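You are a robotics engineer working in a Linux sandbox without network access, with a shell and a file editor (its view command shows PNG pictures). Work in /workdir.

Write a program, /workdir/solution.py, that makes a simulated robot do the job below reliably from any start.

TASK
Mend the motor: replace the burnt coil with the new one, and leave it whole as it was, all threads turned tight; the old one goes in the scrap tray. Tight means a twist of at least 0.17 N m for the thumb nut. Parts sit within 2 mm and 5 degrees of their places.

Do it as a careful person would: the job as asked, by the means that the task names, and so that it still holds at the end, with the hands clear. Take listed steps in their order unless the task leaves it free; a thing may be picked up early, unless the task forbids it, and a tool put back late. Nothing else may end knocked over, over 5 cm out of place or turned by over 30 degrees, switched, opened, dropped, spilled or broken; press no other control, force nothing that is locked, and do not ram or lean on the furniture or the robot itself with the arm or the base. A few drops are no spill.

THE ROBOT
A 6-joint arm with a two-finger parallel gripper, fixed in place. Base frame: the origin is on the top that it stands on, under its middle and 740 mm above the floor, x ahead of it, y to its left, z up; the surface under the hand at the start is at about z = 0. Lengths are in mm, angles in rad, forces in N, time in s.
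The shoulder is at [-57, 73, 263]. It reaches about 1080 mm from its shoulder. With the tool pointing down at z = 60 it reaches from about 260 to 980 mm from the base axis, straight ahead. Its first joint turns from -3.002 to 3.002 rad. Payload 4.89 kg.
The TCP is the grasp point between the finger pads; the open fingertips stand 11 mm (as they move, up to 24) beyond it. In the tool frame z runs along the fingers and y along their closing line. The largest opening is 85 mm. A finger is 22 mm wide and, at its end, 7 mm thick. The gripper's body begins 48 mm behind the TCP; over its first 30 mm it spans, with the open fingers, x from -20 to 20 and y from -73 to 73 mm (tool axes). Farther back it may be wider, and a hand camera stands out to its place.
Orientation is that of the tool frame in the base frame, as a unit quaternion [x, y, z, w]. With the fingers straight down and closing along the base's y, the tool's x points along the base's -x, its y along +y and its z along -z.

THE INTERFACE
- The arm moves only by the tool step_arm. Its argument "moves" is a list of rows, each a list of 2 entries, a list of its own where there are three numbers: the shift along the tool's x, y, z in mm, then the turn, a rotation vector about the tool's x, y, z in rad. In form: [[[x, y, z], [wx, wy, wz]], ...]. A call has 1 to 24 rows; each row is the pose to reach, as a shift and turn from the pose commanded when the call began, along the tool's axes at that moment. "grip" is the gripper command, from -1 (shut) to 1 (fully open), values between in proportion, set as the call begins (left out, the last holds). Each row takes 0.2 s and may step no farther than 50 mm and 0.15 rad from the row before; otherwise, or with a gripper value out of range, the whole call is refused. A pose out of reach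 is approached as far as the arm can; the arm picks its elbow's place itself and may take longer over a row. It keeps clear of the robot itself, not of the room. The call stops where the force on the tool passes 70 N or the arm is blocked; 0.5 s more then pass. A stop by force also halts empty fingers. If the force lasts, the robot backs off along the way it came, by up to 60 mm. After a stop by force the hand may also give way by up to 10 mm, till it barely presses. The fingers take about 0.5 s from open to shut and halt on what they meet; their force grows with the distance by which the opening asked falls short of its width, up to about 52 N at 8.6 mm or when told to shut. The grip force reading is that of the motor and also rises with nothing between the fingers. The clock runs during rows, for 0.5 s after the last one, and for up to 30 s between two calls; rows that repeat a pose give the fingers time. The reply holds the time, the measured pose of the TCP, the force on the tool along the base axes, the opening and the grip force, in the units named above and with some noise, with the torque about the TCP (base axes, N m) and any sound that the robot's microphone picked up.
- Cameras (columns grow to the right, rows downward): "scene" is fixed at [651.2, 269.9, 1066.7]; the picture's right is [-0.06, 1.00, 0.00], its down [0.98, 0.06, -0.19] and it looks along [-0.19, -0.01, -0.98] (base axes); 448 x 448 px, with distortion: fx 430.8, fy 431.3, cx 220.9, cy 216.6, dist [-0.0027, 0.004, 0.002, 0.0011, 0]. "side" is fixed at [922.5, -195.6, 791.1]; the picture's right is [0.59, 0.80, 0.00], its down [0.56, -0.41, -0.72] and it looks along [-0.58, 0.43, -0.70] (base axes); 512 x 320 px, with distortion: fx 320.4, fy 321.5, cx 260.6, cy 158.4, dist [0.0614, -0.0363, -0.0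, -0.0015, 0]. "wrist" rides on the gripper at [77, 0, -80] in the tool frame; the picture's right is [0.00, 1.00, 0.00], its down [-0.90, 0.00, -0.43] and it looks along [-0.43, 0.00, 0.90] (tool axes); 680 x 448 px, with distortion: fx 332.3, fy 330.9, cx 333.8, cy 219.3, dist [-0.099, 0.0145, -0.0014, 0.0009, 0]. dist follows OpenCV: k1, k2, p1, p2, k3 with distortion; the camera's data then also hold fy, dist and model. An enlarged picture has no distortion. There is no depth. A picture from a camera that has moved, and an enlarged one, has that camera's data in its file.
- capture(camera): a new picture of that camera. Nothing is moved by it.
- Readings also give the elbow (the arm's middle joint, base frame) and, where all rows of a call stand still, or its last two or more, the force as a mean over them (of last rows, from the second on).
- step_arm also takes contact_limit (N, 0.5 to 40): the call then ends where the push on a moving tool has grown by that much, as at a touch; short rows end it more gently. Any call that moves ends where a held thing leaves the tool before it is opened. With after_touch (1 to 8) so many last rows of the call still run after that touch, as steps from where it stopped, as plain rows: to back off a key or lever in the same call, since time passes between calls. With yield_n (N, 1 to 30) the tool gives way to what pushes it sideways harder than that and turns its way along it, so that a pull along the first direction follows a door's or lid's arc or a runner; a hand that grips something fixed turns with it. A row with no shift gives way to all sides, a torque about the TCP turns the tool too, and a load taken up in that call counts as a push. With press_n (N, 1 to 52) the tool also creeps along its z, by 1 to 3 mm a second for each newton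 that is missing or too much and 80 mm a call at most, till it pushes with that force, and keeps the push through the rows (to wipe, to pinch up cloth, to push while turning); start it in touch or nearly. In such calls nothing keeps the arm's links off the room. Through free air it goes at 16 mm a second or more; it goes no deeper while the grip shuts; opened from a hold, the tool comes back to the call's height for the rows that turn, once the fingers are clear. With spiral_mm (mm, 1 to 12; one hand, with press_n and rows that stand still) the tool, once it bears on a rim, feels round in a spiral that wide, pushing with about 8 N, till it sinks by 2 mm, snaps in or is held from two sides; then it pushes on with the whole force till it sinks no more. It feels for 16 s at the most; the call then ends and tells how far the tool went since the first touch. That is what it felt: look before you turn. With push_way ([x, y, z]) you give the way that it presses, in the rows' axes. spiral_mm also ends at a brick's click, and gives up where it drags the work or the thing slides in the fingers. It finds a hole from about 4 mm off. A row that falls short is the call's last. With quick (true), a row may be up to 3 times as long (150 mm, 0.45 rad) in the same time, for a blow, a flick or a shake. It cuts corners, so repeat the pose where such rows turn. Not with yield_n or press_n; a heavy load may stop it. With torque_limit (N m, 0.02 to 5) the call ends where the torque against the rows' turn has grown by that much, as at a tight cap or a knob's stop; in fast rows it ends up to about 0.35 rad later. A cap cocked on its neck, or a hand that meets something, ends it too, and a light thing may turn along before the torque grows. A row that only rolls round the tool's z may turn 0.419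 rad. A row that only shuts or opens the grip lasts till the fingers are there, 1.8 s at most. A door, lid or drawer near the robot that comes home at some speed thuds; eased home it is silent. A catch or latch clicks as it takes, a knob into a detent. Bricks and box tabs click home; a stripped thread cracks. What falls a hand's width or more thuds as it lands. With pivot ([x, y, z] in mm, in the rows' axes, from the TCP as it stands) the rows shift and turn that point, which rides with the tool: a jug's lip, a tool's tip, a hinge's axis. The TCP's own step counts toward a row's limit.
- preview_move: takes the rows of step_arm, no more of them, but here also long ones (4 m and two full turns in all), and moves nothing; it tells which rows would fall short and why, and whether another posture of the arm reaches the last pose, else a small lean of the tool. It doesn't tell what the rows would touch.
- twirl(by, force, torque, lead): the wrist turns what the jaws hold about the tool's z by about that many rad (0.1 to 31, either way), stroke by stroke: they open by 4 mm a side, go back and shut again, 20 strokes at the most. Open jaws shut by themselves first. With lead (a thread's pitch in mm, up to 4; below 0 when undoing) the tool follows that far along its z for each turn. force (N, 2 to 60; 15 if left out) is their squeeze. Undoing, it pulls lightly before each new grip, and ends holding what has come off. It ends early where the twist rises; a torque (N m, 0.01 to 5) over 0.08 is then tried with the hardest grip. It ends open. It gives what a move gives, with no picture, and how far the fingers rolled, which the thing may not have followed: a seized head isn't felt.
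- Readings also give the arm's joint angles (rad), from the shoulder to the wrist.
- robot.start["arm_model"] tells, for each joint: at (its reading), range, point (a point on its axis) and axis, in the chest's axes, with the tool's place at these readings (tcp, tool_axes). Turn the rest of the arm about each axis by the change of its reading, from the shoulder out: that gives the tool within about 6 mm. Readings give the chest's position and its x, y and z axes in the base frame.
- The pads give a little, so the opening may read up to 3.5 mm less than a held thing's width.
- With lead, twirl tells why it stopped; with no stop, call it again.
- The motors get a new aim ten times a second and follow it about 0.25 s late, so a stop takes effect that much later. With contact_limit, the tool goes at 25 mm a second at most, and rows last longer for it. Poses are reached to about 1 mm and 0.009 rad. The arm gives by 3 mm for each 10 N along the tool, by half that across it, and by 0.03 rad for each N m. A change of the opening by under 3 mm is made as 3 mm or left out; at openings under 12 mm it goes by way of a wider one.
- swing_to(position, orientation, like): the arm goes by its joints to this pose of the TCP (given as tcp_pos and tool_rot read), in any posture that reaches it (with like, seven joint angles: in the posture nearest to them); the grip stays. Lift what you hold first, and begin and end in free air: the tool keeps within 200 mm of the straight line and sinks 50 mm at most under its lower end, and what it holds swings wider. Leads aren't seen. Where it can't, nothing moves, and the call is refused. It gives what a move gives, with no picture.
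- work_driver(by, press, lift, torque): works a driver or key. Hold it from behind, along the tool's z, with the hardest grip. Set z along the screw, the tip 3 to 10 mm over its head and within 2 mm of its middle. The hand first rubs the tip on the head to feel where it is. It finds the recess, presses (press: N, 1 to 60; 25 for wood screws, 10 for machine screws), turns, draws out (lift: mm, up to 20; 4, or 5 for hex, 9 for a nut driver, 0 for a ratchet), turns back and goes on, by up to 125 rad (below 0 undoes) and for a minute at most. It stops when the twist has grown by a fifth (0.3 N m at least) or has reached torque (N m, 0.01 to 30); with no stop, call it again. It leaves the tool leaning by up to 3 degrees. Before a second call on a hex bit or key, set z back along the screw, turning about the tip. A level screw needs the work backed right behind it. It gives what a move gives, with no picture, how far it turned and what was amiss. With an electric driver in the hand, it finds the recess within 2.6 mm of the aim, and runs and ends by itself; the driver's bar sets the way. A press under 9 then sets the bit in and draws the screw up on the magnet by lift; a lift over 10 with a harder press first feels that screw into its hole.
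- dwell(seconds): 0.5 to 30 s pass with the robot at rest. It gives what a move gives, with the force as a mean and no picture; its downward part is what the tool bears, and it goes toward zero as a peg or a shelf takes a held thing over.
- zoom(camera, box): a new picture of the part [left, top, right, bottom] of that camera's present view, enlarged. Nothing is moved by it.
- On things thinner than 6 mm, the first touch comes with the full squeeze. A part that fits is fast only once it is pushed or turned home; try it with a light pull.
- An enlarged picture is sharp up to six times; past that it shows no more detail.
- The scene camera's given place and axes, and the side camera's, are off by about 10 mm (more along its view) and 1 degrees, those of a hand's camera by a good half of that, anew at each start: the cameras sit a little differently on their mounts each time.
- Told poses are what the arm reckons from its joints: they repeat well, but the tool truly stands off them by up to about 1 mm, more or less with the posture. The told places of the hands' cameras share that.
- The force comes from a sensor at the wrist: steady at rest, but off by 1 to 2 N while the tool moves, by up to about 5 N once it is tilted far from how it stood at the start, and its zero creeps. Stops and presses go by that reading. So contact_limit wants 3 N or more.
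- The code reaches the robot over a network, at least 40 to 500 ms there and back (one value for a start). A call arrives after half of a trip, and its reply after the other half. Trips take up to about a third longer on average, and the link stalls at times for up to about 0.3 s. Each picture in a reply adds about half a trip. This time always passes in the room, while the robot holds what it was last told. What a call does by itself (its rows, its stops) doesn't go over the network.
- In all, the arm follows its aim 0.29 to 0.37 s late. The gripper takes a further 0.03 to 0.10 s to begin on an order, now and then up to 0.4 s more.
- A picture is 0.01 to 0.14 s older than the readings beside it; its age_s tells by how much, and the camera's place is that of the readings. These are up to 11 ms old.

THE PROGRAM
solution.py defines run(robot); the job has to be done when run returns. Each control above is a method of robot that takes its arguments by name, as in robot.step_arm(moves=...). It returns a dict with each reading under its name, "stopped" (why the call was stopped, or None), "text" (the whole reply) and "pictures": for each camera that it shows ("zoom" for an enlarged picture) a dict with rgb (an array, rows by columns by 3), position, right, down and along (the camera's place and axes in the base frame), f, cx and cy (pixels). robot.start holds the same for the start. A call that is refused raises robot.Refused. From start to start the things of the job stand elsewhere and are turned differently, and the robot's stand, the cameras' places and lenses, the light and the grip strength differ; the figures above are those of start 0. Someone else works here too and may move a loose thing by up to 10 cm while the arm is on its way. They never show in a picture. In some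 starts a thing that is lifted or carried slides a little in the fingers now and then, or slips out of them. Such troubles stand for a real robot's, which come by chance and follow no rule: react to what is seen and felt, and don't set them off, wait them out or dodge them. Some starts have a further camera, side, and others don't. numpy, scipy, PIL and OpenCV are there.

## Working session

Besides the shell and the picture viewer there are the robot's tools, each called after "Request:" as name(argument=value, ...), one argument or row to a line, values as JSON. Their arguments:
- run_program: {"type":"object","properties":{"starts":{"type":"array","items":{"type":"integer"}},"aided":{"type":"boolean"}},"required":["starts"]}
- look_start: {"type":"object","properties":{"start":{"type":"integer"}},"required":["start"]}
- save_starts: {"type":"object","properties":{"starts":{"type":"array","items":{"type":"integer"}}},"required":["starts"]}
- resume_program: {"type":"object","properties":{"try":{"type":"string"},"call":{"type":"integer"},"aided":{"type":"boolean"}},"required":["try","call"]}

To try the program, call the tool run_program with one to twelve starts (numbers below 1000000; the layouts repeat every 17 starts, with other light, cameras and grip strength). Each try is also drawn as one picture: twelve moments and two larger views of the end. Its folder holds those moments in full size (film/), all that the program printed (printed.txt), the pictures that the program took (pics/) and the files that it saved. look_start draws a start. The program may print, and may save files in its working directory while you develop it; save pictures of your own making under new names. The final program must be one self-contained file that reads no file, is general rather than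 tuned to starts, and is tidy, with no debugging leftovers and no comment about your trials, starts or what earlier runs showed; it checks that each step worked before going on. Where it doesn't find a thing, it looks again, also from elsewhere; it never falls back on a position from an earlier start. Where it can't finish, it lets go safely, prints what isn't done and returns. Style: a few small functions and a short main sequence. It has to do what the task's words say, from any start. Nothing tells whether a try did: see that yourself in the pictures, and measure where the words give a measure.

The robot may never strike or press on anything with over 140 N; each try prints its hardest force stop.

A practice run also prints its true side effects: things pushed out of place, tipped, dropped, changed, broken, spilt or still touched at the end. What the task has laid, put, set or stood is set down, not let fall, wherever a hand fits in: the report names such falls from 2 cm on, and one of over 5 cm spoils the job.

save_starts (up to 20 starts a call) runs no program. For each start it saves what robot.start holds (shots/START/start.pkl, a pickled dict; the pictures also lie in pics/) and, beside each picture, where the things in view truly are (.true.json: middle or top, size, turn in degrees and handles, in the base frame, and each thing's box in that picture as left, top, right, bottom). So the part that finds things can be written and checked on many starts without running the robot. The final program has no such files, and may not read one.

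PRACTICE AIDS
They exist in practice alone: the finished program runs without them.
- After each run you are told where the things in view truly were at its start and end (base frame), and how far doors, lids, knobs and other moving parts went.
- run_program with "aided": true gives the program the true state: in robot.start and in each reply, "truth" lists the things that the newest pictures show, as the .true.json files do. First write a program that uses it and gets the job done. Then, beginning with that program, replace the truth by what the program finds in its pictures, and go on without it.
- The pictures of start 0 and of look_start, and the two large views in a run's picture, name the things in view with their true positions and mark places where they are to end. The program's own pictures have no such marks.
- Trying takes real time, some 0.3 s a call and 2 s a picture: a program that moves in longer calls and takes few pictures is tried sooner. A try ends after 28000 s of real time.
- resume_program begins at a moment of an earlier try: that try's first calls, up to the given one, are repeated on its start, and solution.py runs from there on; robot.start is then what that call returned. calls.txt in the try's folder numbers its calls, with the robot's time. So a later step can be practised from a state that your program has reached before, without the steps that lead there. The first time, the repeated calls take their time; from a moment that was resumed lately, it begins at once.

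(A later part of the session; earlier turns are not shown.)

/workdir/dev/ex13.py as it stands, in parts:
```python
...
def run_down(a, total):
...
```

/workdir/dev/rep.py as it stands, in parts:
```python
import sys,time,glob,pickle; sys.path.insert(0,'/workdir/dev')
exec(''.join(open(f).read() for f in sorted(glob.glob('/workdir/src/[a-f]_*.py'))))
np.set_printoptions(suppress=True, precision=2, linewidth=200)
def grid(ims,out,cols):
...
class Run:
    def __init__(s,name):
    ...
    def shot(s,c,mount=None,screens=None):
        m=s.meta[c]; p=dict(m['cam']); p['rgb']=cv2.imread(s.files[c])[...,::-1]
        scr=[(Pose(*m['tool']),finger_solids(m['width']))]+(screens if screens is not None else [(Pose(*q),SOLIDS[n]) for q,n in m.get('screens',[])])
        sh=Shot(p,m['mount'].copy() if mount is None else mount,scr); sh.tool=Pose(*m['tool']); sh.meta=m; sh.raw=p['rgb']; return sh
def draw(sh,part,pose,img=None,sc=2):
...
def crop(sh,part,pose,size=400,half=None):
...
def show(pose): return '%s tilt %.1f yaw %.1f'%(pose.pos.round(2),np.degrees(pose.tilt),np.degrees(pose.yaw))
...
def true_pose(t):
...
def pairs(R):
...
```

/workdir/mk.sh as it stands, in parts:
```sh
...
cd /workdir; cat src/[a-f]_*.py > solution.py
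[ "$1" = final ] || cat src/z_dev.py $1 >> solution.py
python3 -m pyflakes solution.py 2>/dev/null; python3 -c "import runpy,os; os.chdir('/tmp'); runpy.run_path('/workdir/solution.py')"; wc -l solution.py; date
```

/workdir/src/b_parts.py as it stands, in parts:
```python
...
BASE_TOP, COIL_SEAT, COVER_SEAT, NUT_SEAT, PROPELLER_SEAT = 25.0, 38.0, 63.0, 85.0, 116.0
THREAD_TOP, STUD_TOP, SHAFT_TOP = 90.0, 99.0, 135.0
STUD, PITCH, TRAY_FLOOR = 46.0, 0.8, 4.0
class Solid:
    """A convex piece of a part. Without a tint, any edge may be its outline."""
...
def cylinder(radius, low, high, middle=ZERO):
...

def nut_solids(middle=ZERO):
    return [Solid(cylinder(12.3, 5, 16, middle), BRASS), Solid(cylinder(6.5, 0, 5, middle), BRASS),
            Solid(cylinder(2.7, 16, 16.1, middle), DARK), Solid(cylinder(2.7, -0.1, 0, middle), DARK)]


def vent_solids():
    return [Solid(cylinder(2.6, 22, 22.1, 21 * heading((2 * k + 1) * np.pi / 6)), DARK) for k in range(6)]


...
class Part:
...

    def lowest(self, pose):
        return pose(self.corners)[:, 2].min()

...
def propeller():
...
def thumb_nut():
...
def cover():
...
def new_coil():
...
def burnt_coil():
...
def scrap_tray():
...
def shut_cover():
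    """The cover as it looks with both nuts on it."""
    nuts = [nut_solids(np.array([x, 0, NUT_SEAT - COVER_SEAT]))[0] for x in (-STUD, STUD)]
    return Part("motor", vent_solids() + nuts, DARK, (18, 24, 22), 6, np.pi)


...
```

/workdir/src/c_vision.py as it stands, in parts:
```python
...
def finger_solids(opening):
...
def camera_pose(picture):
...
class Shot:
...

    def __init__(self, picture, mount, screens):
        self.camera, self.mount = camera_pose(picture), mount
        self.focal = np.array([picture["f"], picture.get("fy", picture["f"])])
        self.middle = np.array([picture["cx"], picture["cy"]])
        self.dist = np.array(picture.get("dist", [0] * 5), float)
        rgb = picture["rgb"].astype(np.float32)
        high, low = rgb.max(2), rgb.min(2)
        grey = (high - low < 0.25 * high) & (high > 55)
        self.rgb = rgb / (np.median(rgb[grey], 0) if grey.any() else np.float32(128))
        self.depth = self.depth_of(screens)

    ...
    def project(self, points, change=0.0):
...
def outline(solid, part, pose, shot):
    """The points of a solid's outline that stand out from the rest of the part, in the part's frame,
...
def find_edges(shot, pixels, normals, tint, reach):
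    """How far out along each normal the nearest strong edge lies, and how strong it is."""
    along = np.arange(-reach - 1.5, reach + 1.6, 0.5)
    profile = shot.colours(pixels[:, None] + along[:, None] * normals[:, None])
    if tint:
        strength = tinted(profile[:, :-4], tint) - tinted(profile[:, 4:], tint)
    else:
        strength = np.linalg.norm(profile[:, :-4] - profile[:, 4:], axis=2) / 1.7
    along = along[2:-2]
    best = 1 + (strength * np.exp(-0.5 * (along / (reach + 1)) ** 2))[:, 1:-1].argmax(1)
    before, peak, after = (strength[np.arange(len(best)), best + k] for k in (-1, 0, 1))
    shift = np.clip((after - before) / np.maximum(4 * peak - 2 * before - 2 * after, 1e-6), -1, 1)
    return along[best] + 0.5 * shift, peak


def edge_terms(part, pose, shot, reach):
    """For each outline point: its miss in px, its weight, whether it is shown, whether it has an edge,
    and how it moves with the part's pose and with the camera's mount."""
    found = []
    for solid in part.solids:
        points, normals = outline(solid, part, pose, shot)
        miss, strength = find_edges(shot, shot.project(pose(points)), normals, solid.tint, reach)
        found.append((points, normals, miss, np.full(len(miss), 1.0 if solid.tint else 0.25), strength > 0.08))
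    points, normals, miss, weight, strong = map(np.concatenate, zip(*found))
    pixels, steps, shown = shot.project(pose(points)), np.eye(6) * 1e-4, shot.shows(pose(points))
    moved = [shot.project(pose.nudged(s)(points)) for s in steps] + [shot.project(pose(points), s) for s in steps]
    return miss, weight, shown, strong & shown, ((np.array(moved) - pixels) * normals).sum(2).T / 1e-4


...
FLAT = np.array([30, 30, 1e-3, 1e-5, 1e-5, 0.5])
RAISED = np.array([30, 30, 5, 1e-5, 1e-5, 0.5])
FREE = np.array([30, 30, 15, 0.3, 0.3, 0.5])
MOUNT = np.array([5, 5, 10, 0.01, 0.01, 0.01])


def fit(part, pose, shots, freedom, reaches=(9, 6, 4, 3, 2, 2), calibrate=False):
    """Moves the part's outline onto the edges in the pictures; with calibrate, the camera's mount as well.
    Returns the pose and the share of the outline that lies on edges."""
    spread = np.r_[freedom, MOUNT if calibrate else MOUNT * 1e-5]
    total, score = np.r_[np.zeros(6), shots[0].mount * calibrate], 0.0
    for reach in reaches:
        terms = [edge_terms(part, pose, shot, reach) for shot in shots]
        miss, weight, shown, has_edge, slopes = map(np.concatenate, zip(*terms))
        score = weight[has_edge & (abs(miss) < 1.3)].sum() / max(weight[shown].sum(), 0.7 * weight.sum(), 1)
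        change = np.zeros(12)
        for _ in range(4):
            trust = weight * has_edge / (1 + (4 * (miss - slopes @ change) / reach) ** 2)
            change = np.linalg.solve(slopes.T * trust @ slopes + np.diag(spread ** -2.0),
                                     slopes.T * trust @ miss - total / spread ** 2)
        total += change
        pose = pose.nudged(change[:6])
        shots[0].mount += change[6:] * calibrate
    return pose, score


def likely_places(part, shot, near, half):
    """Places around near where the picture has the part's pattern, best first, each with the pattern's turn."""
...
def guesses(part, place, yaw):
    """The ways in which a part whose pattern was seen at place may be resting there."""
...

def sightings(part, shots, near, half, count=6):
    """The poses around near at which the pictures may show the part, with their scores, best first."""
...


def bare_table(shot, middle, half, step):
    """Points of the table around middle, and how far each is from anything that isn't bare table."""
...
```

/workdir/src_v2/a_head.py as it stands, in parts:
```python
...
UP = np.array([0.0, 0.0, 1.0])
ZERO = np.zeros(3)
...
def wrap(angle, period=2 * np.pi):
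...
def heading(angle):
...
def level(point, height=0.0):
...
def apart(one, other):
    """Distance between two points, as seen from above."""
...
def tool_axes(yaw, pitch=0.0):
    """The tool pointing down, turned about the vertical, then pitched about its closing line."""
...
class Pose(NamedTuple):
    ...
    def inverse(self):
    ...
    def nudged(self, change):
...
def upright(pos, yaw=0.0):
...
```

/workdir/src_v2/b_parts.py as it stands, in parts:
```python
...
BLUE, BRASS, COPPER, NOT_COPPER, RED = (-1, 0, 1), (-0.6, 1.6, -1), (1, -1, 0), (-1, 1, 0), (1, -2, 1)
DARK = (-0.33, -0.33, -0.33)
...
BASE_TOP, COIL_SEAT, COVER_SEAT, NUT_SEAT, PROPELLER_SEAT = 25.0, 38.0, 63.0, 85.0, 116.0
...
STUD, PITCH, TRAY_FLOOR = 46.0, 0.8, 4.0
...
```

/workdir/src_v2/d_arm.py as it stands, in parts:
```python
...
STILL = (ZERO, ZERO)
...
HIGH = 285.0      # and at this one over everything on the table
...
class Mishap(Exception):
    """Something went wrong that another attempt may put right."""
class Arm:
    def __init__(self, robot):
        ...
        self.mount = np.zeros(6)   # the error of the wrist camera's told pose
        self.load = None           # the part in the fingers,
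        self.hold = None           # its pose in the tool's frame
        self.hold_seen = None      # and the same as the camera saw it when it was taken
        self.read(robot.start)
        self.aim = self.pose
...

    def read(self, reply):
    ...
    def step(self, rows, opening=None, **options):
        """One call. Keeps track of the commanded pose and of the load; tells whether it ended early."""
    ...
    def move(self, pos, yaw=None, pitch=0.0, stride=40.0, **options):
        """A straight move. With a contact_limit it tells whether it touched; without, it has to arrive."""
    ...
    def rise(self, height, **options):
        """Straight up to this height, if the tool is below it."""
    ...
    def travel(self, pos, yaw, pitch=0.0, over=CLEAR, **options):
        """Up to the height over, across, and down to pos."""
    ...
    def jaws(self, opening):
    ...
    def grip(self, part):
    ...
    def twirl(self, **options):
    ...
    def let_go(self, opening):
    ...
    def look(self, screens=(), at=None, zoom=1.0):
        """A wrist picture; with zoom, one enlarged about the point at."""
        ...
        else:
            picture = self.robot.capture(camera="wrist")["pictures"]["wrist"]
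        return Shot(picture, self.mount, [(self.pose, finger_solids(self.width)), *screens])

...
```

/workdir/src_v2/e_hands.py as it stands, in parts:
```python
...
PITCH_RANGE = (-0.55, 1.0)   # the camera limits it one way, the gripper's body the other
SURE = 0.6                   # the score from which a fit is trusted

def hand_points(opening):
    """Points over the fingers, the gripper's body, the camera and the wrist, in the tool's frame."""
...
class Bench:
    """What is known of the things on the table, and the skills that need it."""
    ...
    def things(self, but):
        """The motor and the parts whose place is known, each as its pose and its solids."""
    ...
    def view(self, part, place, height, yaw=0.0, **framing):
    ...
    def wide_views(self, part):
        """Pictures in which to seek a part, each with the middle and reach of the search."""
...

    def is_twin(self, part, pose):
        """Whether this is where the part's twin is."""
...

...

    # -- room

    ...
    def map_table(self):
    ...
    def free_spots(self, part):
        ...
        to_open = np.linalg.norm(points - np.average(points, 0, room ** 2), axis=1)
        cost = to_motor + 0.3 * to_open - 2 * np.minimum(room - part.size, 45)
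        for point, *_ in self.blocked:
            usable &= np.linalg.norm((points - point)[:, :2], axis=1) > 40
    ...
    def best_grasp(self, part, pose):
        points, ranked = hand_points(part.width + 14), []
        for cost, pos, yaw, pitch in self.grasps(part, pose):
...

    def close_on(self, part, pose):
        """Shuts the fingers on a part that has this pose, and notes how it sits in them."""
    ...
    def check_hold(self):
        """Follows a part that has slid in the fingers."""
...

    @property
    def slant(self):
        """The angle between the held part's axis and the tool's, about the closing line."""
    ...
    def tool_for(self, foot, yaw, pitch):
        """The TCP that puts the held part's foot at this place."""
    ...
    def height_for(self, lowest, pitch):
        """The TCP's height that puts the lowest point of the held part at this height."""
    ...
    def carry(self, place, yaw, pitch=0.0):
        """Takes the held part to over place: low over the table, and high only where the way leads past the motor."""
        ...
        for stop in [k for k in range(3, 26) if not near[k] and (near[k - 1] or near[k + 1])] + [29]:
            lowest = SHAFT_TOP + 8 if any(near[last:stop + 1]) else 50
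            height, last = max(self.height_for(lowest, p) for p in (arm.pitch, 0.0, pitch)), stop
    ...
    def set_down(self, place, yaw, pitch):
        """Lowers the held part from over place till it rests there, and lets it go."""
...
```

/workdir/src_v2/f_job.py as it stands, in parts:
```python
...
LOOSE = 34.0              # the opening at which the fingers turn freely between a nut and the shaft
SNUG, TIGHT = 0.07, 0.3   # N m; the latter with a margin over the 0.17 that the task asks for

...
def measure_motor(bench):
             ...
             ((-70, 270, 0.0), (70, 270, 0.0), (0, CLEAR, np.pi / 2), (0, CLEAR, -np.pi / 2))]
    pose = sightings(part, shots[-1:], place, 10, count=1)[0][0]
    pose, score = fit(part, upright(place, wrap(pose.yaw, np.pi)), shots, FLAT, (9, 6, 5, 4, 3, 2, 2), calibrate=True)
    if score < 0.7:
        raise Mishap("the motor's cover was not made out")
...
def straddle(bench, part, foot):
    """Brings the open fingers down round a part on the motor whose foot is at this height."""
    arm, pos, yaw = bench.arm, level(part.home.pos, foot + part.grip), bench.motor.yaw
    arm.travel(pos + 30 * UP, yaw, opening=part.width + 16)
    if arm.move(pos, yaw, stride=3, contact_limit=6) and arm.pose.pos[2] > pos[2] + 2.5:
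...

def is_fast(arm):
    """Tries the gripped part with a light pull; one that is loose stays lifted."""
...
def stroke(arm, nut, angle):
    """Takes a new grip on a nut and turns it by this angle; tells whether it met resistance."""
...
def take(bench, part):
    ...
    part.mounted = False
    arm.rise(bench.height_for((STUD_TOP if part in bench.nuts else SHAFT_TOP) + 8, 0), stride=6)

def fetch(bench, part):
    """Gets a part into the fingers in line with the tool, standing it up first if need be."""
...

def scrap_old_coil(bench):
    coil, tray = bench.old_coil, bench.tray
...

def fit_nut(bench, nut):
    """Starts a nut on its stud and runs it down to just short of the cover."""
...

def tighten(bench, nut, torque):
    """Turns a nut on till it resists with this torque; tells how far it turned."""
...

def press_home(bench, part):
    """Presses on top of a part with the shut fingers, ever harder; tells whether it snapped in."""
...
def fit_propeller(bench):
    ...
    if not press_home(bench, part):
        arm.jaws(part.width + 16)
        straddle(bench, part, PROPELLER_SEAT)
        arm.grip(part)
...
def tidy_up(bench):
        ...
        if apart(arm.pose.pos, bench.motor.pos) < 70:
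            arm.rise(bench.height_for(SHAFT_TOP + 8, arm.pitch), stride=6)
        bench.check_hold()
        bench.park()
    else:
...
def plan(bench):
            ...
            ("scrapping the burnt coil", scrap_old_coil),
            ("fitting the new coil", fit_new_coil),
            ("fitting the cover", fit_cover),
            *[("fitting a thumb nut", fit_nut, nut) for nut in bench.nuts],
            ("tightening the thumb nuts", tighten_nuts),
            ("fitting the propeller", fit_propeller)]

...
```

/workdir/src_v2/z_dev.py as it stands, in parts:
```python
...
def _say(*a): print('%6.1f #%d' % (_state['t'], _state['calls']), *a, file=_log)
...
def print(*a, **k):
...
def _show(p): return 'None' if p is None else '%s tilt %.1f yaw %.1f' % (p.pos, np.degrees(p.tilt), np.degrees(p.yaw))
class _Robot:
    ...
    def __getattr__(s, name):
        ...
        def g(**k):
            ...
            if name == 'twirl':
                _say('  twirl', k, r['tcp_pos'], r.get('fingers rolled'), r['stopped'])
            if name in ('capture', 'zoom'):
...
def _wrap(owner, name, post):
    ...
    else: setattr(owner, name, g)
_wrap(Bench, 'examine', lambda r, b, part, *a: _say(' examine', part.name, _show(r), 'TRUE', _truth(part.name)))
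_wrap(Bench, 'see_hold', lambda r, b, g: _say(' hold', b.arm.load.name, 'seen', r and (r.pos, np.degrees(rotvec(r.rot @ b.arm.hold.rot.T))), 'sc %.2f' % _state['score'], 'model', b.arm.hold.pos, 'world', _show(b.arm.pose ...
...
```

```bash
cd /workdir && python3 - <<'EOF'
def sub(p, old, new):
    s=open(p).read(); assert s.count(old)==1,(p,old[:60],s.count(old)); open(p,'w').write(s.replace(old,new))
def between(p, a, b, new):
    s=open(p).read(); i=s.index(a); j=s.index(b,i); open(p,'w').write(s[:i]+new+s[j:])
V,A,H,J,Z='src/c_vision.py','src/d_arm.py','src/e_hands.py','src/f_job.py','src/z_dev.py'
between(V,'def sightings(','def bare_table','''def settle(part, guess, shots, reaches=NARROW):
    """Fits a part that is thought to rest at the guess; a fit at another height scores less."""
    pose, score = fit(part, guess, shots, RAISED, reaches)
    return pose, score - np.clip(0.05 * (abs(part.lowest(pose) - part.lowest(guess)) - 2), 0, 0.15)


def best(found):
    return max(found, key=lambda pair: pair[1])


def sightings(part, shots, near, half, count=6):
    """The poses around near at which the pictures may show the part, with their scores, best first."""
    reaches = WIDE if part.size > 80 else NARROW
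    found = [best(settle(part, guess, shots, reaches) for guess in guesses(part, place, yaw))
             for place, yaw in likely_places(part, shots[-1], near, half)[:count]]
    return sorted(found, key=lambda pair: -pair[1])


''')
sub(V,'''MOUNT = np.array([5, 5, 10, 0.01, 0.01, 0.01])
''','''MOUNT = np.array([5, 5, 10, 0.01, 0.01, 0.01])
# How many pixels far a fit looks for edges, round after round.
NARROW, WIDE = (9, 6, 4, 3, 2, 2), (26, 18, 13, 9, 6, 4, 3, 2, 2)
''')
sub(V,'reaches=(9, 6, 4, 3, 2, 2), calibrate','reaches=NARROW, calibrate')
sub(V,"    best = 1 + (strength * np.exp(-0.5 * (along / (reach + 1)) ** 2))[:, 1:-1].argmax(1)\n    before, peak, after = (strength[np.arange(len(best)), best + k] for k in (-1, 0, 1))",
      "    at = 1 + (strength * np.exp(-0.5 * (along / (reach + 1)) ** 2))[:, 1:-1].argmax(1)\n    before, peak, after = (strength[np.arange(len(at)), at + k] for k in (-1, 0, 1))")
sub(V,"return along[best] + 0.5 * shift, peak","return along[at] + 0.5 * shift, peak")

sub(A,'''        self.load = None           # the part in the fingers,
        self.hold = None           # its pose in the tool's frame
        self.hold_seen = None      # and the same as the camera saw it when it was taken
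''','''        self.load = None           # the part in the fingers
        self.hold = None           # and its pose in the tool's frame
''')

between(H,'    def is_twin(','    # -- room','''    def floor(self, part, place):
        """The height of what would bear the part at this place."""
        if part.home and apart(place, part.home.pos) < 5:
            return part.home.pos[2]
        for under, half, height in ((self.motor, (75, 50), BASE_TOP), (self.tray.pose, (72, 57), TRAY_FLOOR)):
            if under and part is not self.tray and all(abs(under.inverse()(place)[:2]) < half):
                return height
        return 0.0

    def is_twin(self, part, pose):
        """Whether this is where the part's twin is."""
        return any(other is not part and other.name == part.name and other.pose
                   and apart(other.pose(8 * UP), pose(8 * UP)) < 15 for other in self.parts)

    def identify(self, part, guess, shots):
        """The part's pose, if these pictures show it at about the guess."""
        middle = part.middle(guess)
        found = [settle(part, guess, shots, WIDE)]
        for height in {self.floor(part, middle), 10 * round(max(0.0, part.lowest(guess)) / 10)}:
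            found += sightings(part, shots, level(middle, height), 25, count=2)
        for pose, score in sorted(found, key=lambda pair: -pair[1])[:3]:
            leaning, better = fit(part, pose, shots, FREE)
            pose, score = (leaning, better) if better > score + 0.2 else (pose, score)
            above = part.lowest(pose) - self.floor(part, part.middle(pose))
            is_new = part is self.old_coil and fit(self.new_coil, pose, shots, RAISED)[1] > SURE
            if score > SURE and above > -5 and not is_new and not self.is_twin(part, pose):
                return fit(part, pose.nudged(np.r_[-above * UP, ZERO]), shots, FLAT, (3, 2))[0] if above < 3 else pose

    def examine(self, part, guess, yaw=0.0):
        """The part's pose from two enlarged pictures, if it is at about the guess."""
        middle = part.middle(guess)
        shots = [self.view(part, middle + side * heading(yaw + np.pi / 2), HIGH + max(0.0, middle[2] - 20) / 2, yaw,
                           at=middle, zoom=130 / (part.size + 30)) for side in (90, -70)]
        return self.identify(part, guess, shots)

    def leads(self, part):
        """Poses worth a close look, each with the yaw from which it was seen."""
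        if part.pose:
            yield part.pose, 0.0
        for shot, middle, half in self.wide_views(part):
            found = sightings(part, [shot], middle, half)
            if part.home and part.pose:
                for height in (BASE_TOP, part.home.pos[2]):
                    found += sightings(part, [shot], level(self.motor.pos, height), 70, count=3)
            found = [pair for pair in found if pair[1] > SURE - 0.1 and not self.is_twin(part, pair[0])]
            yield from [(pose, self.arm.yaw) for pose, _ in sorted(found, key=lambda pair: -pair[1])[:2]]

    def find(self, part):
        for guess, yaw in self.leads(part):
            pose = self.examine(part, guess, yaw)
            if pose:
                part.pose = pose
                return pose
        raise Mishap(f"the {part.name} was not found")

''')
sub('src/b_parts.py','''    def lowest(self, pose):''','''    def middle(self, pose):
        return pose(self.height / 2 * UP)

    def lowest(self, pose):''')
sub(H,'''        cost = to_motor + 0.3 * to_open - 2 * np.minimum(room - part.size, 45)
''','''        cost = to_motor + 0.6 * to_open - 2 * np.minimum(room - part.size, 45)
''')
between(H,'    def close_on(','    @property\n    def slant','''    def descend(self, part, pos, yaw, pitch=0.0):
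        """Brings the fingers, opened just wide enough, down round a part; tells by how much they stopped short."""
        arm = self.arm
        if not arm.move(pos, yaw, pitch, stride=3, contact_limit=5):
            return ZERO
        if np.linalg.norm(arm.pose.pos - pos) > 4.5:
            self.blocked.append((pos, yaw))
            raise Mishap(f"the hand met something on its way to the {part.name}")
        arm.move(arm.pose.pos + 2 * UP, yaw, pitch)
        return arm.aim.pos - pos

    def close_on(self, part, pose):
        """Shuts the fingers on a part that has this pose, and notes how it sits in them."""
        arm = self.arm
        arm.grip(part)
        hold = arm.pose.inverse() @ pose
        arm.load, arm.hold = part, hold.nudged(np.r_[0, -hold(part.waist * UP)[1], 0, ZERO])

    def pick_up(self, part, pose):
        """Takes a loose part that has this pose and lifts it a little."""
        arm = self.arm
        pos, yaw, pitch = self.best_grasp(part, pose)
        arm.travel(pos - 45 * tool_axes(yaw, pitch)[:, 2], yaw, pitch, opening=part.width + PLAY)
        seen, score = fit(part, pose, [arm.look(self.things(but=part))], FLAT, WIDE[2:])
        shift = seen(part.waist * UP) - pose(part.waist * UP)
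        if score < SURE - 0.15 or np.linalg.norm(shift) > 5:
            raise Mishap(f"the {part.name} is not where it was")
        short = self.descend(part, pos + shift, yaw, pitch)
        self.close_on(part, seen.nudged(np.r_[short[2] * UP, ZERO]))
        arm.rise(pos[2] + 12, stride=5)

''')
sub(H,'''SURE = 0.6 ''','''PLAY = 8.0                   # by how much the fingers open wider than the part that they go round
SURE = 0.6 ''')
sub(H,'hand_points(part.width + 14), []','hand_points(part.width + PLAY), []')
sub(H,'lowest = SHAFT_TOP + 8 if','lowest = SHAFT_TOP + 12 if')

between(J,'    pose = sightings(part, shots[-1:], place, 10','    if score < 0.7','''    pose, _ = best(fit(part, upright(place, yaw), shots[:2], FLAT) for yaw in np.arange(-6, 6) * np.pi / 12)
    pose, score = fit(part, upright(place, wrap(pose.yaw, np.pi)), shots, FLAT, (9, 6, 5, 4, 3, 2, 2), calibrate=True)
''')
between(J,'    arm.travel(pos + 30 * UP, yaw, opening','def is_fast','''    arm.travel(pos + 30 * UP, yaw, opening=part.width + PLAY)
    bench.descend(part, pos, yaw)


''')
sub(J,'''else SHAFT_TOP) + 8, 0), stride=6)''','''else SHAFT_TOP) + 12, 0), stride=6)''')
sub(J,'''bench.height_for(SHAFT_TOP + 8, arm.pitch), stride=6)
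        bench.check_hold()
''','''bench.height_for(SHAFT_TOP + 12, arm.pitch), stride=6)
''')
between(J,'def scrap_old_coil','def fit_nut','''def is_scrapped(bench):
    inside = bench.find(bench.tray).inverse()(bench.old_coil.middle(bench.find(bench.old_coil)))
    return abs(inside[0]) < 55 and abs(inside[1]) < 40 and inside[2] < 38


def scrap_old_coil(bench):
    coil = bench.old_coil
    if not coil.mounted and is_scrapped(bench):
        return
    place = level(bench.find(bench.tray).pos, TRAY_FLOOR)
    fetch(bench, coil)
    bench.carry(place, 0.0)
    bench.set_down(place, 0.0, 0.0)
    if not is_scrapped(bench):
        raise Mishap("the burnt coil is not in the scrap tray")


def insert(bench, part, top, seat):
    """Fetches a part and lowers it over the shaft or stud that ends at the height top, till its foot is at seat."""
    arm, home = bench.arm, part.home
    bench.map_table()
    fetch(bench, part)
    yaw = wrap(home.yaw - Pose(ZERO, tool_axes(0) @ arm.hold.rot).yaw, part.period) if part.period else home.yaw
    pitch = -bench.slant if abs(bench.slant) > 0.02 else 0.0
    bench.carry(home.pos, yaw)
    arm.move(bench.tool_for(level(home.pos, top + 10), yaw, pitch), yaw, pitch)
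    foot = home.pos
    for _ in range(4):
        arm.move(bench.tool_for(level(foot, seat - 2), yaw, pitch), yaw, pitch, stride=2, contact_limit=6)
        if (arm.pose @ arm.hold).pos[2] < seat + 2:
            return
        arm.step([STILL] * 3, press_n=6, spiral_mm=4)
        foot = (arm.pose @ arm.hold).pos
    if foot[2] > seat + 4.5:
        raise Mishap(f"the {part.name} does not go into its place")


def confirm_seated(bench, part):
    """Lets go of a part on the motor and sees that it sits in its place."""
    home = part.home
    bench.arm.let_go(part.width + 16)
    pose = bench.examine(part, home) or bench.examine(part, home, np.pi / 2)
    if not pose or apart(pose.pos, home.pos) > 2.5 or pose.pos[2] > home.pos[2] + 3 or pose.tilt > 0.08:
        part.pose = pose or part.pose
        raise Mishap(f"the {part.name} does not sit in its place")
    part.pose, part.mounted = home, True


def refit(bench, part):
    insert(bench, part, SHAFT_TOP, part.home.pos[2])
    confirm_seated(bench, part)


''')
between(J,'def tighten(','def press_home','''def run_down(bench, nut):
    """Turns a nut on till it bears on the cover."""
    straddle(bench, nut, NUT_SEAT)
    for _ in range(4):
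        if "torque asked for" in str(bench.arm.twirl(by=16, lead=PITCH, force=25, torque=SNUG)["stopped"]):
            return
    raise Mishap("a thumb nut does not come down")


def tighten(bench, nut):
    """Turns a nut on by small steps till the wrist feels it tight; tells whether it was so at once."""
    arm = bench.arm
    straddle(bench, nut, NUT_SEAT)
    zero = arm.reply["ft_torque"][2]
    arm.grip(nut)
    for count in range(40):
        arm.step([(ZERO, 0.04 * UP)] * 2)
        if arm.reply["ft_torque"][2] - zero > TIGHT:
            break
    arm.jaws(LOOSE)
    return count < 8


def tighten_nuts(bench):
    """The nut that comes down first tips the cover, so it is eased again till the other one is down too."""
    first, second = bench.nuts
    run_down(bench, first)
    stroke(bench.arm, first, -1.5)
    bench.arm.jaws(LOOSE)
    run_down(bench, second)
    rounds = ([tighten(bench, nut) for nut in bench.nuts] for _ in range(6))
    if not any(map(all, rounds)):
        raise Mishap("the thumb nuts do not stay tight")


''')
sub(J,'SNUG, TIGHT = 0.07, 0.3 ','SNUG, TIGHT = 0.07, 0.33')
sub(J,'''            ("fitting the new coil", fit_new_coil),
            ("fitting the cover", fit_cover),
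''','''            ("fitting the new coil", refit, bench.new_coil),
            ("fitting the cover", refit, bench.cover),
''')
sub(J,'''            ("fitting the propeller", fit_propeller)]''','''            ("fitting the propeller", fit_propeller),
            ("checking the scrap tray", scrap_old_coil)]''')
sub(J,'''        arm.jaws(part.width + 16)
        straddle(bench, part, PROPELLER_SEAT)''','''        straddle(bench, part, PROPELLER_SEAT)''')
s=open(Z).read()
import re
s=re.sub(r"_wrap\(Bench, 'see_hold'.*\n","",s)
s=re.sub(r"_wrap\(globals\(\), 'tighten'.*\n","_wrap(globals(), 'tighten', lambda r, b, n: _say(' tighten', n.home.pos[0], r, 'j6', b.arm.wrist))\n_wrap(Bench, 'descend', lambda r, b, *a: r.any() and _say(' descend short', r))\n",s)
s=s.replace("r.get('fingers rolled'), r['stopped'])","r.get('fingers rolled'), r['stopped'], [l for l in r['text'].split('\\n') if 'heard' in l] or '')")
s=s.replace("_say(' examine', part.name, _show(r),","_say(' examine', part.name, _show(r), 'mid', r and part.middle(r),")
open(Z,'w').write(s)
EOF
./mk.sh
cat > dev/t3.py <<'EOF'
exec(open('/workdir/dev/rep.py').read())
import multiprocessing as mp, os, types
def bench_for(R,m):
    b=Bench.__new__(Bench)
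    b.propeller,b.cover,b.nuts=propeller(),cover(),[thumb_nut(),thumb_nut()]; b.old_coil,b.new_coil,b.tray=burnt_coil(),new_coil(),scrap_tray()
    b.parts=[b.propeller,b.cover,*b.nuts,b.old_coil,b.new_coil,b.tray]; b.motor=[Pose(*q) for q,n in m['screens'] if n=='motor'][0]
    for p,z in((b.cover,63),(b.old_coil,38),(b.new_coil,38),(b.propeller,116)): p.home=upright(level(b.motor.pos,z))
    b.nuts[0].home=b.motor@upright((-46,0,85))
    for t in m['truth']:
        if t['name']=='scrap tray': b.tray.pose=true_pose(t)
    return b
def job(name):
    R=Run(name); out=[]; seen={}; rng=np.random.default_rng(0)
    for a,c in pairs(R):
        m=R.meta[c]; b=bench_for(R,m); zoom=m['cam']['f']/R.meta[min(R.meta)]['cam']['f']
        P={'new coil':b.new_coil,'burnt coil':b.old_coil,'motor cover':b.cover,'thumb nut':b.nuts[0],'fan propeller':b.propeller,'scrap tray':b.tray}
        for t in m['truth']:
            if t['name'] in P and apart(t['centre'],m['at'])<25 and abs(130/(P[t['name']].size+30)-zoom)<0.1:
                part=P[t['name']]
                if 'coil' in part.name and any(n==part.name for q,n in m['screens']): continue
                key=(t['name'],tuple(t['centre'])); seen[key]=seen.get(key,0)+1
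                if seen[key]>2: continue
                shots=[R.shot(a),R.shot(c)]; tp=true_pose(t)
                guess=tp.nudged(np.r_[rng.normal(0,3,2),0,0,0,rng.normal(0,.03)]) if tp else upright(level(t['centre']))
                t0=time.time(); r=b.identify(part,guess,shots); dt=time.time()-t0
                sc=r and fit(part,r,shots,RAISED,(2,2))[1]
                out.append('%s %d %-10s true %s t%d y%d -> %s  %.1fs'%(name,c,t['name'][-10:],t['centre'],t['tilt'],t['yaw'],r and 'd %s tilt %.0f yaw %.0f sc %.2f'%((r.pos-tp.pos if tp else part.middle(r)-t['centre']).round(1),np.degrees(r.tilt),np.degrees(r.yaw),sc),dt))
    return out
if __name__=='__main__':
    with mp.Pool(2) as p:
        for o in p.map(job,sys.argv[1:]): print('\n'.join(o))
EOF
time OMP_NUM_THREADS=1 python3 dev/t3.py 025_start{1,2,4,5,10,15}/ | grep -v 'new coil' | cut -c10-
```

```text
1217 solution.py
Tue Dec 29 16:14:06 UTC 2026






real	0m2.534s
user	0m3.834s
sys	0m0.089s
```

```bash
cd /workdir && python3 -c "
exec(open('/workdir/dev/rep.py').read())
R=Run('025_start2/')
for a,c in list(pairs(R))[:4]: print(R.meta[c]['cam'], R.meta[min(R.meta)]['cam']['f'])
"
```

```text
{'position': array([766.7,  75.8, 365. ]), 'right': array([-1.  ,  0.01, -0.  ]), 'down': array([0.  , 0.9 , 0.43]), 'along': array([ 0.  ,  0.43, -0.9 ]), 'f': 307.4, 'cx': 305.6, 'cy': 235.1, 'age_s': 0.024} 332.3
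{'position': array([619.5,  81.9, 364.6]), 'right': array([0., 1., 0.]), 'down': array([ 0.9 , -0.  ,  0.43]), 'along': array([ 0.43,  0.  , -0.9 ]), 'f': 307.4, 'cx': 305.6, 'cy': 235.1, 'age_s': 0.045} 332.3
{'position': array([ 315.4, -341. ,  365.1]), 'right': array([-1.,  0., -0.]), 'down': array([0.  , 0.9 , 0.43]), 'along': array([ 0.  ,  0.43, -0.9 ]), 'f': 307.4, 'cx': 305.6, 'cy': 235.1, 'age_s': 0.025} 332.3
{'position': array([772.1,  84.5, 364.6]), 'right': array([-1.,  0., -0.]), 'down': array([0.  , 0.9 , 0.43]), 'along': array([ 0.  ,  0.43, -0.9 ]), 'f': 307.4, 'cx': 305.6, 'cy': 235.1, 'age_s': 0.054} 332.3
```

```bash
cd /workdir && sed -i "s/abs(130\/(P\[t\['name'\]\].size+30)-zoom)<0.1/abs(130\/(P[t['name']].size+30)\/zoom-1.05)<0.15/" dev/t3.py && time OMP_NUM_THREADS=1 python3 dev/t3.py 025_start{1,2,4,5,10,15}/ | grep -v 'new coil' | cut -c10-
```

```text
1/ 149 scrap tray true [782.0, 161.0, 13.0] t0 y13 -> d [-0.1  0.1  0. ] tilt 0 yaw 13 sc 0.87  0.2s
1/ 166 scrap tray true [782.0, 161.0, 13.0] t0 y13 -> d [-0.   0.5  0. ] tilt 0 yaw 13 sc 0.87  0.3s
1/ 176 burnt coil true [783.0, 160.0, 24.0] t0 y3 -> d [-0.4  1.6 -0. ] tilt 0 yaw 6 sc 0.80  0.9s
1/ 182 burnt coil true [783.0, 160.0, 24.0] t0 y3 -> d [-0.   1.4 -0. ] tilt 0 yaw -5 sc 0.82  0.5s
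1/ 269 burnt coil true [780.0, 161.0, 24.0] t0 y4 -> d [ 0.2  1.3 -0. ] tilt 0 yaw 4 sc 0.82  0.5s
1/ 275 burnt coil true [780.0, 161.0, 24.0] t0 y4 -> d [ 0.   1.2 -0. ] tilt 0 yaw 6 sc 0.81  0.5s
2/ 196 scrap tray true [695.0, 152.0, 13.0] t0 y11 -> d [ 1.  -0.3 -0. ] tilt 0 yaw 11 sc 0.97  0.2s
2/ 213 scrap tray true [695.0, 152.0, 13.0] t0 y11 -> d [ 1.7 -0.9 -0. ] tilt 0 yaw 11 sc 0.88  0.3s
2/ 259 burnt coil true [695.0, 152.0, 24.0] t0 y1 -> d [ 1.7  0.3 -0. ] tilt 0 yaw -2 sc 0.85  0.9s
2/ 366 otor cover true [615.0, 10.0, 18.0] t0 y0 -> d [ 1.1  0.2 -0. ] tilt 0 yaw 0 sc 0.93  1.2s
2/ 390 otor cover true [400.0, 200.0, 81.0] t0 y0 -> d [ 0.9  0.3 -0. ] tilt 0 yaw -0 sc 0.93  2.2s
2/ 398 otor cover true [400.0, 200.0, 81.0] t0 y0 -> d [ 1.1  0.3 -0. ] tilt 0 yaw -0 sc 0.92  2.2s
2/ 453 thumb nut  true [540.0, 141.0, 8.0] t0 y-113 -> d [ 1.8 -0.3  0.1] tilt 0 yaw -85 sc 0.71  0.6s
2/ 489 thumb nut  true [539.0, 213.0, 8.0] t0 y-67 -> d [ 1.4 -0.2  0.1] tilt 0 yaw 14 sc 0.74  0.6s
2/ 525 thumb nut  true [537.0, 140.0, 8.0] t0 y-52 -> d [1.4 0.4 0.1] tilt 0 yaw 28 sc 0.60  0.6s
2/ 580 thumb nut  true [461.0, 321.0, 8.0] t0 y-113 -> d [ 1.6 -0.3  0.1] tilt 0 yaw 2 sc 0.72  0.6s
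2/ 679  propeller true [449.0, 29.0, 18.0] t0 y0 -> d [1.4 0.3 0. ] tilt 0 yaw -30 sc 0.98  0.3s
2/ 707  propeller true [399.0, 214.0, 134.0] t0 y0 -> d [1.1 0.1 0. ] tilt 0 yaw -31 sc 0.98  0.5s
4/ 147 scrap tray true [785.0, 293.0, 13.0] t0 y8 -> d [ 0.6 -0.3 -0. ] tilt 0 yaw 8 sc 0.93  0.2s
4/ 164 scrap tray true [785.0, 293.0, 13.0] t0 y8 -> d [ 0.9 -0.  -0. ] tilt 0 yaw 8 sc 0.87  0.3s
4/ 182 burnt coil true [785.0, 293.0, 24.0] t0 y0 -> d [ 0.2  0.5 -0. ] tilt 0 yaw 2 sc 0.82  0.5s
4/ 335 otor cover true [661.0, 71.0, 18.0] t0 y6 -> d [ 0.2  0.6 -0. ] tilt 0 yaw 6 sc 0.93  1.2s
4/ 359 otor cover true [400.0, 250.0, 81.0] t0 y0 -> d [ 0.5  0.9 -0. ] tilt 0 yaw -0 sc 0.92  2.2s
4/ 365 thumb nut  true [541.0, 216.0, 8.0] t0 y-66 -> d [0.3 0.6 0.1] tilt 0 yaw -42 sc 0.75  0.6s
4/ 420 thumb nut  true [371.0, 120.0, 8.0] t0 y-113 -> d [0.1 1.3 0.1] tilt 0 yaw -78 sc 0.71  0.6s
4/ 456 thumb nut  true [541.0, 208.0, 8.0] t0 y-67 -> d [1.1 1.3 0.1] tilt 0 yaw -42 sc 0.74  0.6s
4/ 611  propeller true [489.0, 84.0, 18.0] t0 y0 -> d [0.5 0.8 0. ] tilt 0 yaw -30 sc 0.99  0.3s
4/ 641  propeller true [399.0, 264.0, 134.0] t0 y0 -> d [0.1 0.7 0. ] tilt 0 yaw -30 sc 0.99  0.5s
5/ 150 scrap tray true [595.0, 202.0, 13.0] t0 y0 -> d [ 0.  -0.4 -0. ] tilt 0 yaw 0 sc 1.00  0.2s
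5/ 167 scrap tray true [595.0, 202.0, 13.0] t0 y0 -> d [ 0.   0.1 -0. ] tilt 0 yaw 0 sc 0.89  0.3s
5/ 171 burnt coil true [595.0, 202.0, 24.0] t0 y0 -> d [ 0.3  0.3 -0. ] tilt 0 yaw 0 sc 0.88  0.5s
5/ 247 otor cover true [576.0, -39.0, 18.0] t0 y0 -> d [-0.5 -0.3  0. ] tilt 0 yaw -0 sc 0.94  1.2s
5/ 271 otor cover true [401.0, 250.0, 81.0] t0 y0 -> d [ 0.   0.4 -0. ] tilt 0 yaw -0 sc 0.92  2.2s
5/ 279 otor cover true [401.0, 250.0, 81.0] t0 y0 -> d [-0.1  0.2 -0. ] tilt 0 yaw -0 sc 0.92  2.2s
5/ 298 otor cover true [400.0, 250.0, 81.0] t0 y0 -> d [ 0.4  0.4 -0. ] tilt 0 yaw -0 sc 0.92  2.2s
5/ 304 thumb nut  true [440.0, 375.0, 8.0] t0 y14 -> d [1.1 0.5 0.1] tilt 0 yaw 9 sc 0.75  0.6s
5/ 359 thumb nut  true [360.0, 375.0, 8.0] t0 y-113 -> d [0.5 0.  0.1] tilt 0 yaw -121 sc 0.76  0.6s
5/ 672  propeller true [418.0, 84.0, 18.0] t0 y0 -> d [ 0.9 -0.2  0. ] tilt 0 yaw -30 sc 1.00  0.3s
5/ 700  propeller true [399.0, 264.0, 134.0] t0 y0 -> d [0.5 0.  0. ] tilt 0 yaw -30 sc 0.99  0.5s
10/ 26  propeller true [589.0, -16.0, 18.0] t0 y0 -> d [ 0.4 -0.1 -0. ] tilt 0 yaw -30 sc 0.98  0.3s
10/ 168 scrap tray true [883.0, 229.0, 13.0] t0 y-18 -> d [-0.5  0.6 -0. ] tilt 0 yaw -18 sc 0.88  0.2s
10/ 185 scrap tray true [883.0, 229.0, 13.0] t0 y-18 -> d [ 0.3 -0.1 -0. ] tilt 0 yaw -18 sc 0.82  0.3s
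10/ 464 burnt coil true [884.0, 229.0, 24.0] t0 y2 -> d [-0.8  0.7 -0. ] tilt 0 yaw -3 sc 0.81  0.7s
10/ 535 burnt coil true [881.0, 229.0, 24.0] t0 y2 -> d [ 0.   0.3 -0. ] tilt 0 yaw 2 sc 0.78  0.5s
10/ 573 otor cover true [600.0, -75.0, 18.0] t0 y0 -> d [ 0.1  0.3 -0. ] tilt 0 yaw -0 sc 0.94  1.2s
10/ 597 otor cover true [500.0, 150.0, 81.0] t0 y0 -> d [0.3 0.2 0. ] tilt 0 yaw -0 sc 0.92  2.2s
10/ 605 otor cover true [500.0, 150.0, 81.0] t0 y0 -> d [0.3 0.2 0. ] tilt 0 yaw -0 sc 0.92  2.2s
10/ 681 thumb nut  true [571.0, 40.0, 8.0] t0 y-113 -> d [-0.2  0.2  0.1] tilt 0 yaw -1 sc 0.79  0.6s
10/ 736 thumb nut  true [495.0, 19.0, 8.0] t0 y-113 -> d [0.8 0.6 0.1] tilt 0 yaw -4 sc 0.70  0.6s
10/ 772 thumb nut  true [567.0, 41.0, 8.0] t0 y-112 -> d [0.1 0.3 0.1] tilt 0 yaw 1 sc 0.74  0.6s
10/ 808 thumb nut  true [492.0, 20.0, 8.0] t0 y-112 -> d [-0.   0.7  0.1] tilt 0 yaw -3 sc 0.76  0.6s
10/ 896  propeller true [780.0, 33.0, 18.0] t0 y0 -> d [-0.2  0.5  0. ] tilt 0 yaw -30 sc 0.98  0.3s
10/ 926  propeller true [499.0, 164.0, 134.0] t0 y0 -> d [ 0.1 -0.   0. ] tilt 0 yaw -30 sc 0.99  0.6s
15/ 147 scrap tray true [565.0, 184.0, 13.0] t0 y-88 -> d [ 1.4 -0.1  0. ] tilt 0 yaw -88 sc 0.89  0.2s
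15/ 164 scrap tray true [565.0, 184.0, 13.0] t0 y-88 -> d [ 0.6 -0.5  0. ] tilt 0 yaw -88 sc 1.00  0.3s
15/ 168 burnt coil true [565.0, 184.0, 24.0] t0 y0 -> d [ 1.2 -0.4 -0. ] tilt 0 yaw 14 sc 0.79  1.0s
15/ 174 burnt coil true [565.0, 184.0, 24.0] t0 y0 -> d [ 1.2 -0.2 -0. ] tilt 0 yaw -2 sc 0.81  0.5s
real	0m41.069s
user	1m14.436s
sys	0m0.343s
```

```bash
cd /workdir && cat > dev/t2.py <<'EOF'
exec(open('/workdir/dev/rep.py').read())
ims=[]
for name,c in (('025_start2/',525),('025_start4/',420),('025_start10/',736),('025_start5/',304)):
    R=Run(name); shots=[R.shot(c-2),R.shot(c)]; part=thumb_nut(); m=R.meta[c]
    t=min([t for t in m['truth'] if t['name']=='thumb nut'],key=lambda t:apart(t['centre'],m['at']))
    pose,sc=fit(part,true_pose(t),shots,RAISED); print(show(pose),sc)
    for s in shots:
        ims.append(crop(s,part,pose,330))
        for so in part.solids:
            P,N=outline(so,part,pose,s)
            if len(P):
                miss,st=find_edges(s,s.project(pose(P)),N,so.tint,4); print('   n',len(P),'miss mean %.2f sd %.2f'%(miss.mean(),miss.std()),'strength',np.percentile(st,[10,50,90]))
grid(ims,'/workdir/v/a.png',4)
EOF
python3 dev/t2.py
```

```text
[538.4  140.39   0.27] tilt 0.0 yaw -41.5 0.5972222222222222
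   n 58 miss mean 0.62 sd 1.74 strength [0.07 0.09 0.12]
   n 14 miss mean -0.30 sd 0.43 strength [1.02 1.07 1.13]
   n 58 miss mean -0.45 sd 1.38 strength [0.09 0.18 0.21]
   n 14 miss mean -0.10 sd 0.15 strength [0.62 0.67 0.75]
[370.99 121.14   0.77] tilt 0.0 yaw -91.0 0.6619718309859155
   n 57 miss mean 0.51 sd 1.66 strength [0.08 0.11 0.15]
   n 14 miss mean -0.28 sd 1.09 strength [1.11 1.17 1.22]
   n 57 miss mean -0.43 sd 1.35 strength [0.09 0.18 0.2 ]
   n 14 miss mean -0.09 sd 0.14 strength [0.66 0.68 0.75]
[495.8   19.56   0.02] tilt 0.0 yaw -116.0 0.75
   n 60 miss mean 0.34 sd 1.44 strength [0.09 0.16 0.19]
   n 14 miss mean -0.18 sd 1.02 strength [1.12 1.17 1.21]
   n 60 miss mean -0.54 sd 1.44 strength [0.11 0.18 0.22]
   n 14 miss mean -0.02 sd 0.12 strength [0.6  0.67 0.68]
[440.99 375.49   0.41] tilt 0.0 yaw 9.4 0.7364864864864865
   n 60 miss mean -0.17 sd 1.95 strength [0.08 0.21 0.34]
   n 14 miss mean 0.15 sd 1.00 strength [1.52 1.57 1.64]
   n 60 miss mean -0.35 sd 1.28 strength [0.09 0.2  0.22]
   n 14 miss mean 0.25 sd 0.21 strength [0.72 0.79 0.85]
```

View /workdir/v/a.png

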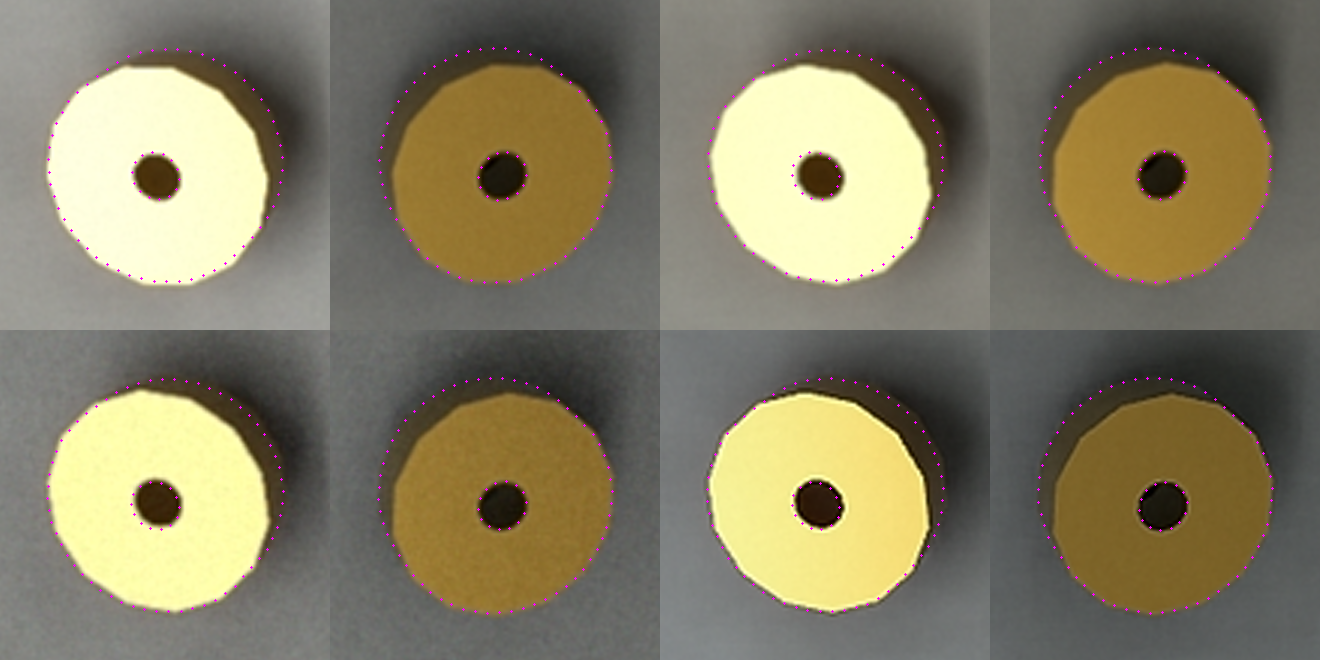

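```bash
cd /workdir && cat > dev/ed.py <<'EOF'
def sub(p, old, new):
    s=open(p).read(); assert s.count(old)==1,(p,old[:60],s.count(old)); open(p,'w').write(s.replace(old,new))
def between(p, a, b, new):
    s=open(p).read(); assert s.count(a)==1,(p,a,s.count(a)); i=s.index(a); j=s.index(b,i); open(p,'w').write(s[:i]+new+s[j:])
G,P,V,A,H,J,Z=['/workdir/src/'+n+'.py' for n in ('a_head','b_parts','c_vision','d_arm','e_hands','f_job','z_dev')]
EOF
python3 - <<'EOF'
exec(open('/workdir/dev/ed.py').read())
between(P,'def nut_solids','def vent_solids','''def nut_solids():
    holes = [Solid(cylinder(2.7, z, z + 0.1), DARK) for z in (-0.1, 16)]
    rims = [Solid(cylinder(radius, z, z + 0.1)) for radius, z in ((6.5, 0), (12.3, 5), (12.3, 15.9))]
    return [Solid(cylinder(12.3, 5, 16), BRASS), Solid(cylinder(6.5, 0, 5), BRASS), *holes, *rims]


''')
sub(P,"nuts = [nut_solids(np.array([x, 0, NUT_SEAT - COVER_SEAT]))[0] for x in (-STUD, STUD)]","nuts = [Solid(nut_solids()[0].points + [x, 0, NUT_SEAT - COVER_SEAT], BRASS) for x in (-STUD, STUD)]")
sub(V,'''    def __init__(self, picture, mount, screens):
        self.camera, self.mount = camera_pose(picture), mount
''','''    def __init__(self, picture, mount, screens, zoom):
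        self.camera, self.mount = camera_pose(picture), mount
        self.grain = np.sqrt(zoom)   # the pixels that count as one where edges are sought
''')
sub(V,"shot.project(pose(points)), normals, solid.tint, reach)","shot.project(pose(points)), normals * shot.grain, solid.tint, reach)")
sub(V,"((np.array(moved) - pixels) * normals).sum(2).T / 1e-4","((np.array(moved) - pixels) * normals).sum(2).T / 1e-4 / shot.grain")
sub(A,"[(self.pose, finger_solids(self.width)), *screens])","[(self.pose, finger_solids(self.width)), *screens], zoom)")
sub('/workdir/dev/rep.py',"else mount,scr)","else mount,scr,max(1,p['f']/s.meta[min(s.meta)]['cam']['f']*1.08) if m['at'] is not None else 1)")
EOF
python3 dev/t2.py | grep -v '  n'; time OMP_NUM_THREADS=1 python3 dev/t3.py 025_start{1,2,4,5,10,15}/ > /tmp/o.txt; grep -E 'nut|None|t90' /tmp/o.txt | cut -c10-; awk '{print $3,$4,$(NF-1)}' /tmp/o.txt | sort | awk '{k=$1$2; if(!(k in a)) a[k]=$3; b[k]=$3} END{for(k in a) print k,a[k],b[k]}'
```

```text
[538.39 140.33   0.51] tilt 0.0 yaw -44.5 0.8608108108108108
[371.17 121.3   -0.01] tilt 0.0 yaw -105.1 0.8849315068493151
[495.8   19.66  -0.33] tilt 0.0 yaw -109.1 0.9278215223097113
[441.1  375.6   -0.35] tilt 0.0 yaw 12.5 0.8937007874015748
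1/ 329 new coil   true [639.0, 136.0, 29.0] t90 y-85 -> d [0.1 1.2 0. ] tilt 90 yaw 94 sc 0.97  0.5s
1/ 338 new coil   true [639.0, 136.0, 29.0] t90 y-85 -> d [0.6 0.5 0. ] tilt 90 yaw 95 sc 0.90  0.5s
2/ 453 thumb nut  true [540.0, 141.0, 8.0] t0 y-113 -> d [ 1.9 -0.3  0.1] tilt 0 yaw 8 sc 0.92  1.0s
2/ 489 thumb nut  true [539.0, 213.0, 8.0] t0 y-67 -> d [ 1.4 -0.2  0.1] tilt 0 yaw 3 sc 0.92  1.0s
2/ 525 thumb nut  true [537.0, 140.0, 8.0] t0 y-52 -> d [1.5 0.4 0.1] tilt 0 yaw -54 sc 0.87  1.0s
2/ 580 thumb nut  true [461.0, 321.0, 8.0] t0 y-113 -> d [ 1.6 -0.3  0.1] tilt 0 yaw -96 sc 0.88  1.0s
4/ 365 thumb nut  true [541.0, 216.0, 8.0] t0 y-66 -> d [0.4 0.6 0.1] tilt 0 yaw 3 sc 0.91  1.0s
4/ 420 thumb nut  true [371.0, 120.0, 8.0] t0 y-113 -> d [0.1 1.3 0.1] tilt 0 yaw 15 sc 0.91  1.0s
4/ 456 thumb nut  true [541.0, 208.0, 8.0] t0 y-67 -> d [1.1 1.3 0.1] tilt 0 yaw -53 sc 0.92  1.0s
5/ 304 thumb nut  true [440.0, 375.0, 8.0] t0 y14 -> d [1.  0.6 0.1] tilt 0 yaw 1 sc 0.89  1.1s
5/ 359 thumb nut  true [360.0, 375.0, 8.0] t0 y-113 -> d [0.5 0.  0.1] tilt 0 yaw 2 sc 0.91  1.1s
10/ 681 thumb nut  true [571.0, 40.0, 8.0] t0 y-113 -> d [-0.2  0.2  0.1] tilt 0 yaw 0 sc 0.88  1.1s
10/ 736 thumb nut  true [495.0, 19.0, 8.0] t0 y-113 -> d [0.7 0.7 0.1] tilt 0 yaw -98 sc 0.92  1.1s
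10/ 772 thumb nut  true [567.0, 41.0, 8.0] t0 y-112 -> d [0.1 0.3 0.1] tilt 0 yaw 0 sc 0.88  1.1s
10/ 808 thumb nut  true [492.0, 20.0, 8.0] t0 y-112 -> d [-0.   0.6  0.1] tilt 0 yaw 1 sc 0.87  1.1s
scraptray 0.82 1.00
propellertrue 0.98 1.00
otorcover 0.91 0.95
thumbnut 0.87 0.92
burntcoil 0.81 0.88
newcoil 0.71 0.98
real	0m44.472s
user	1m21.256s
sys	0m0.390s
```

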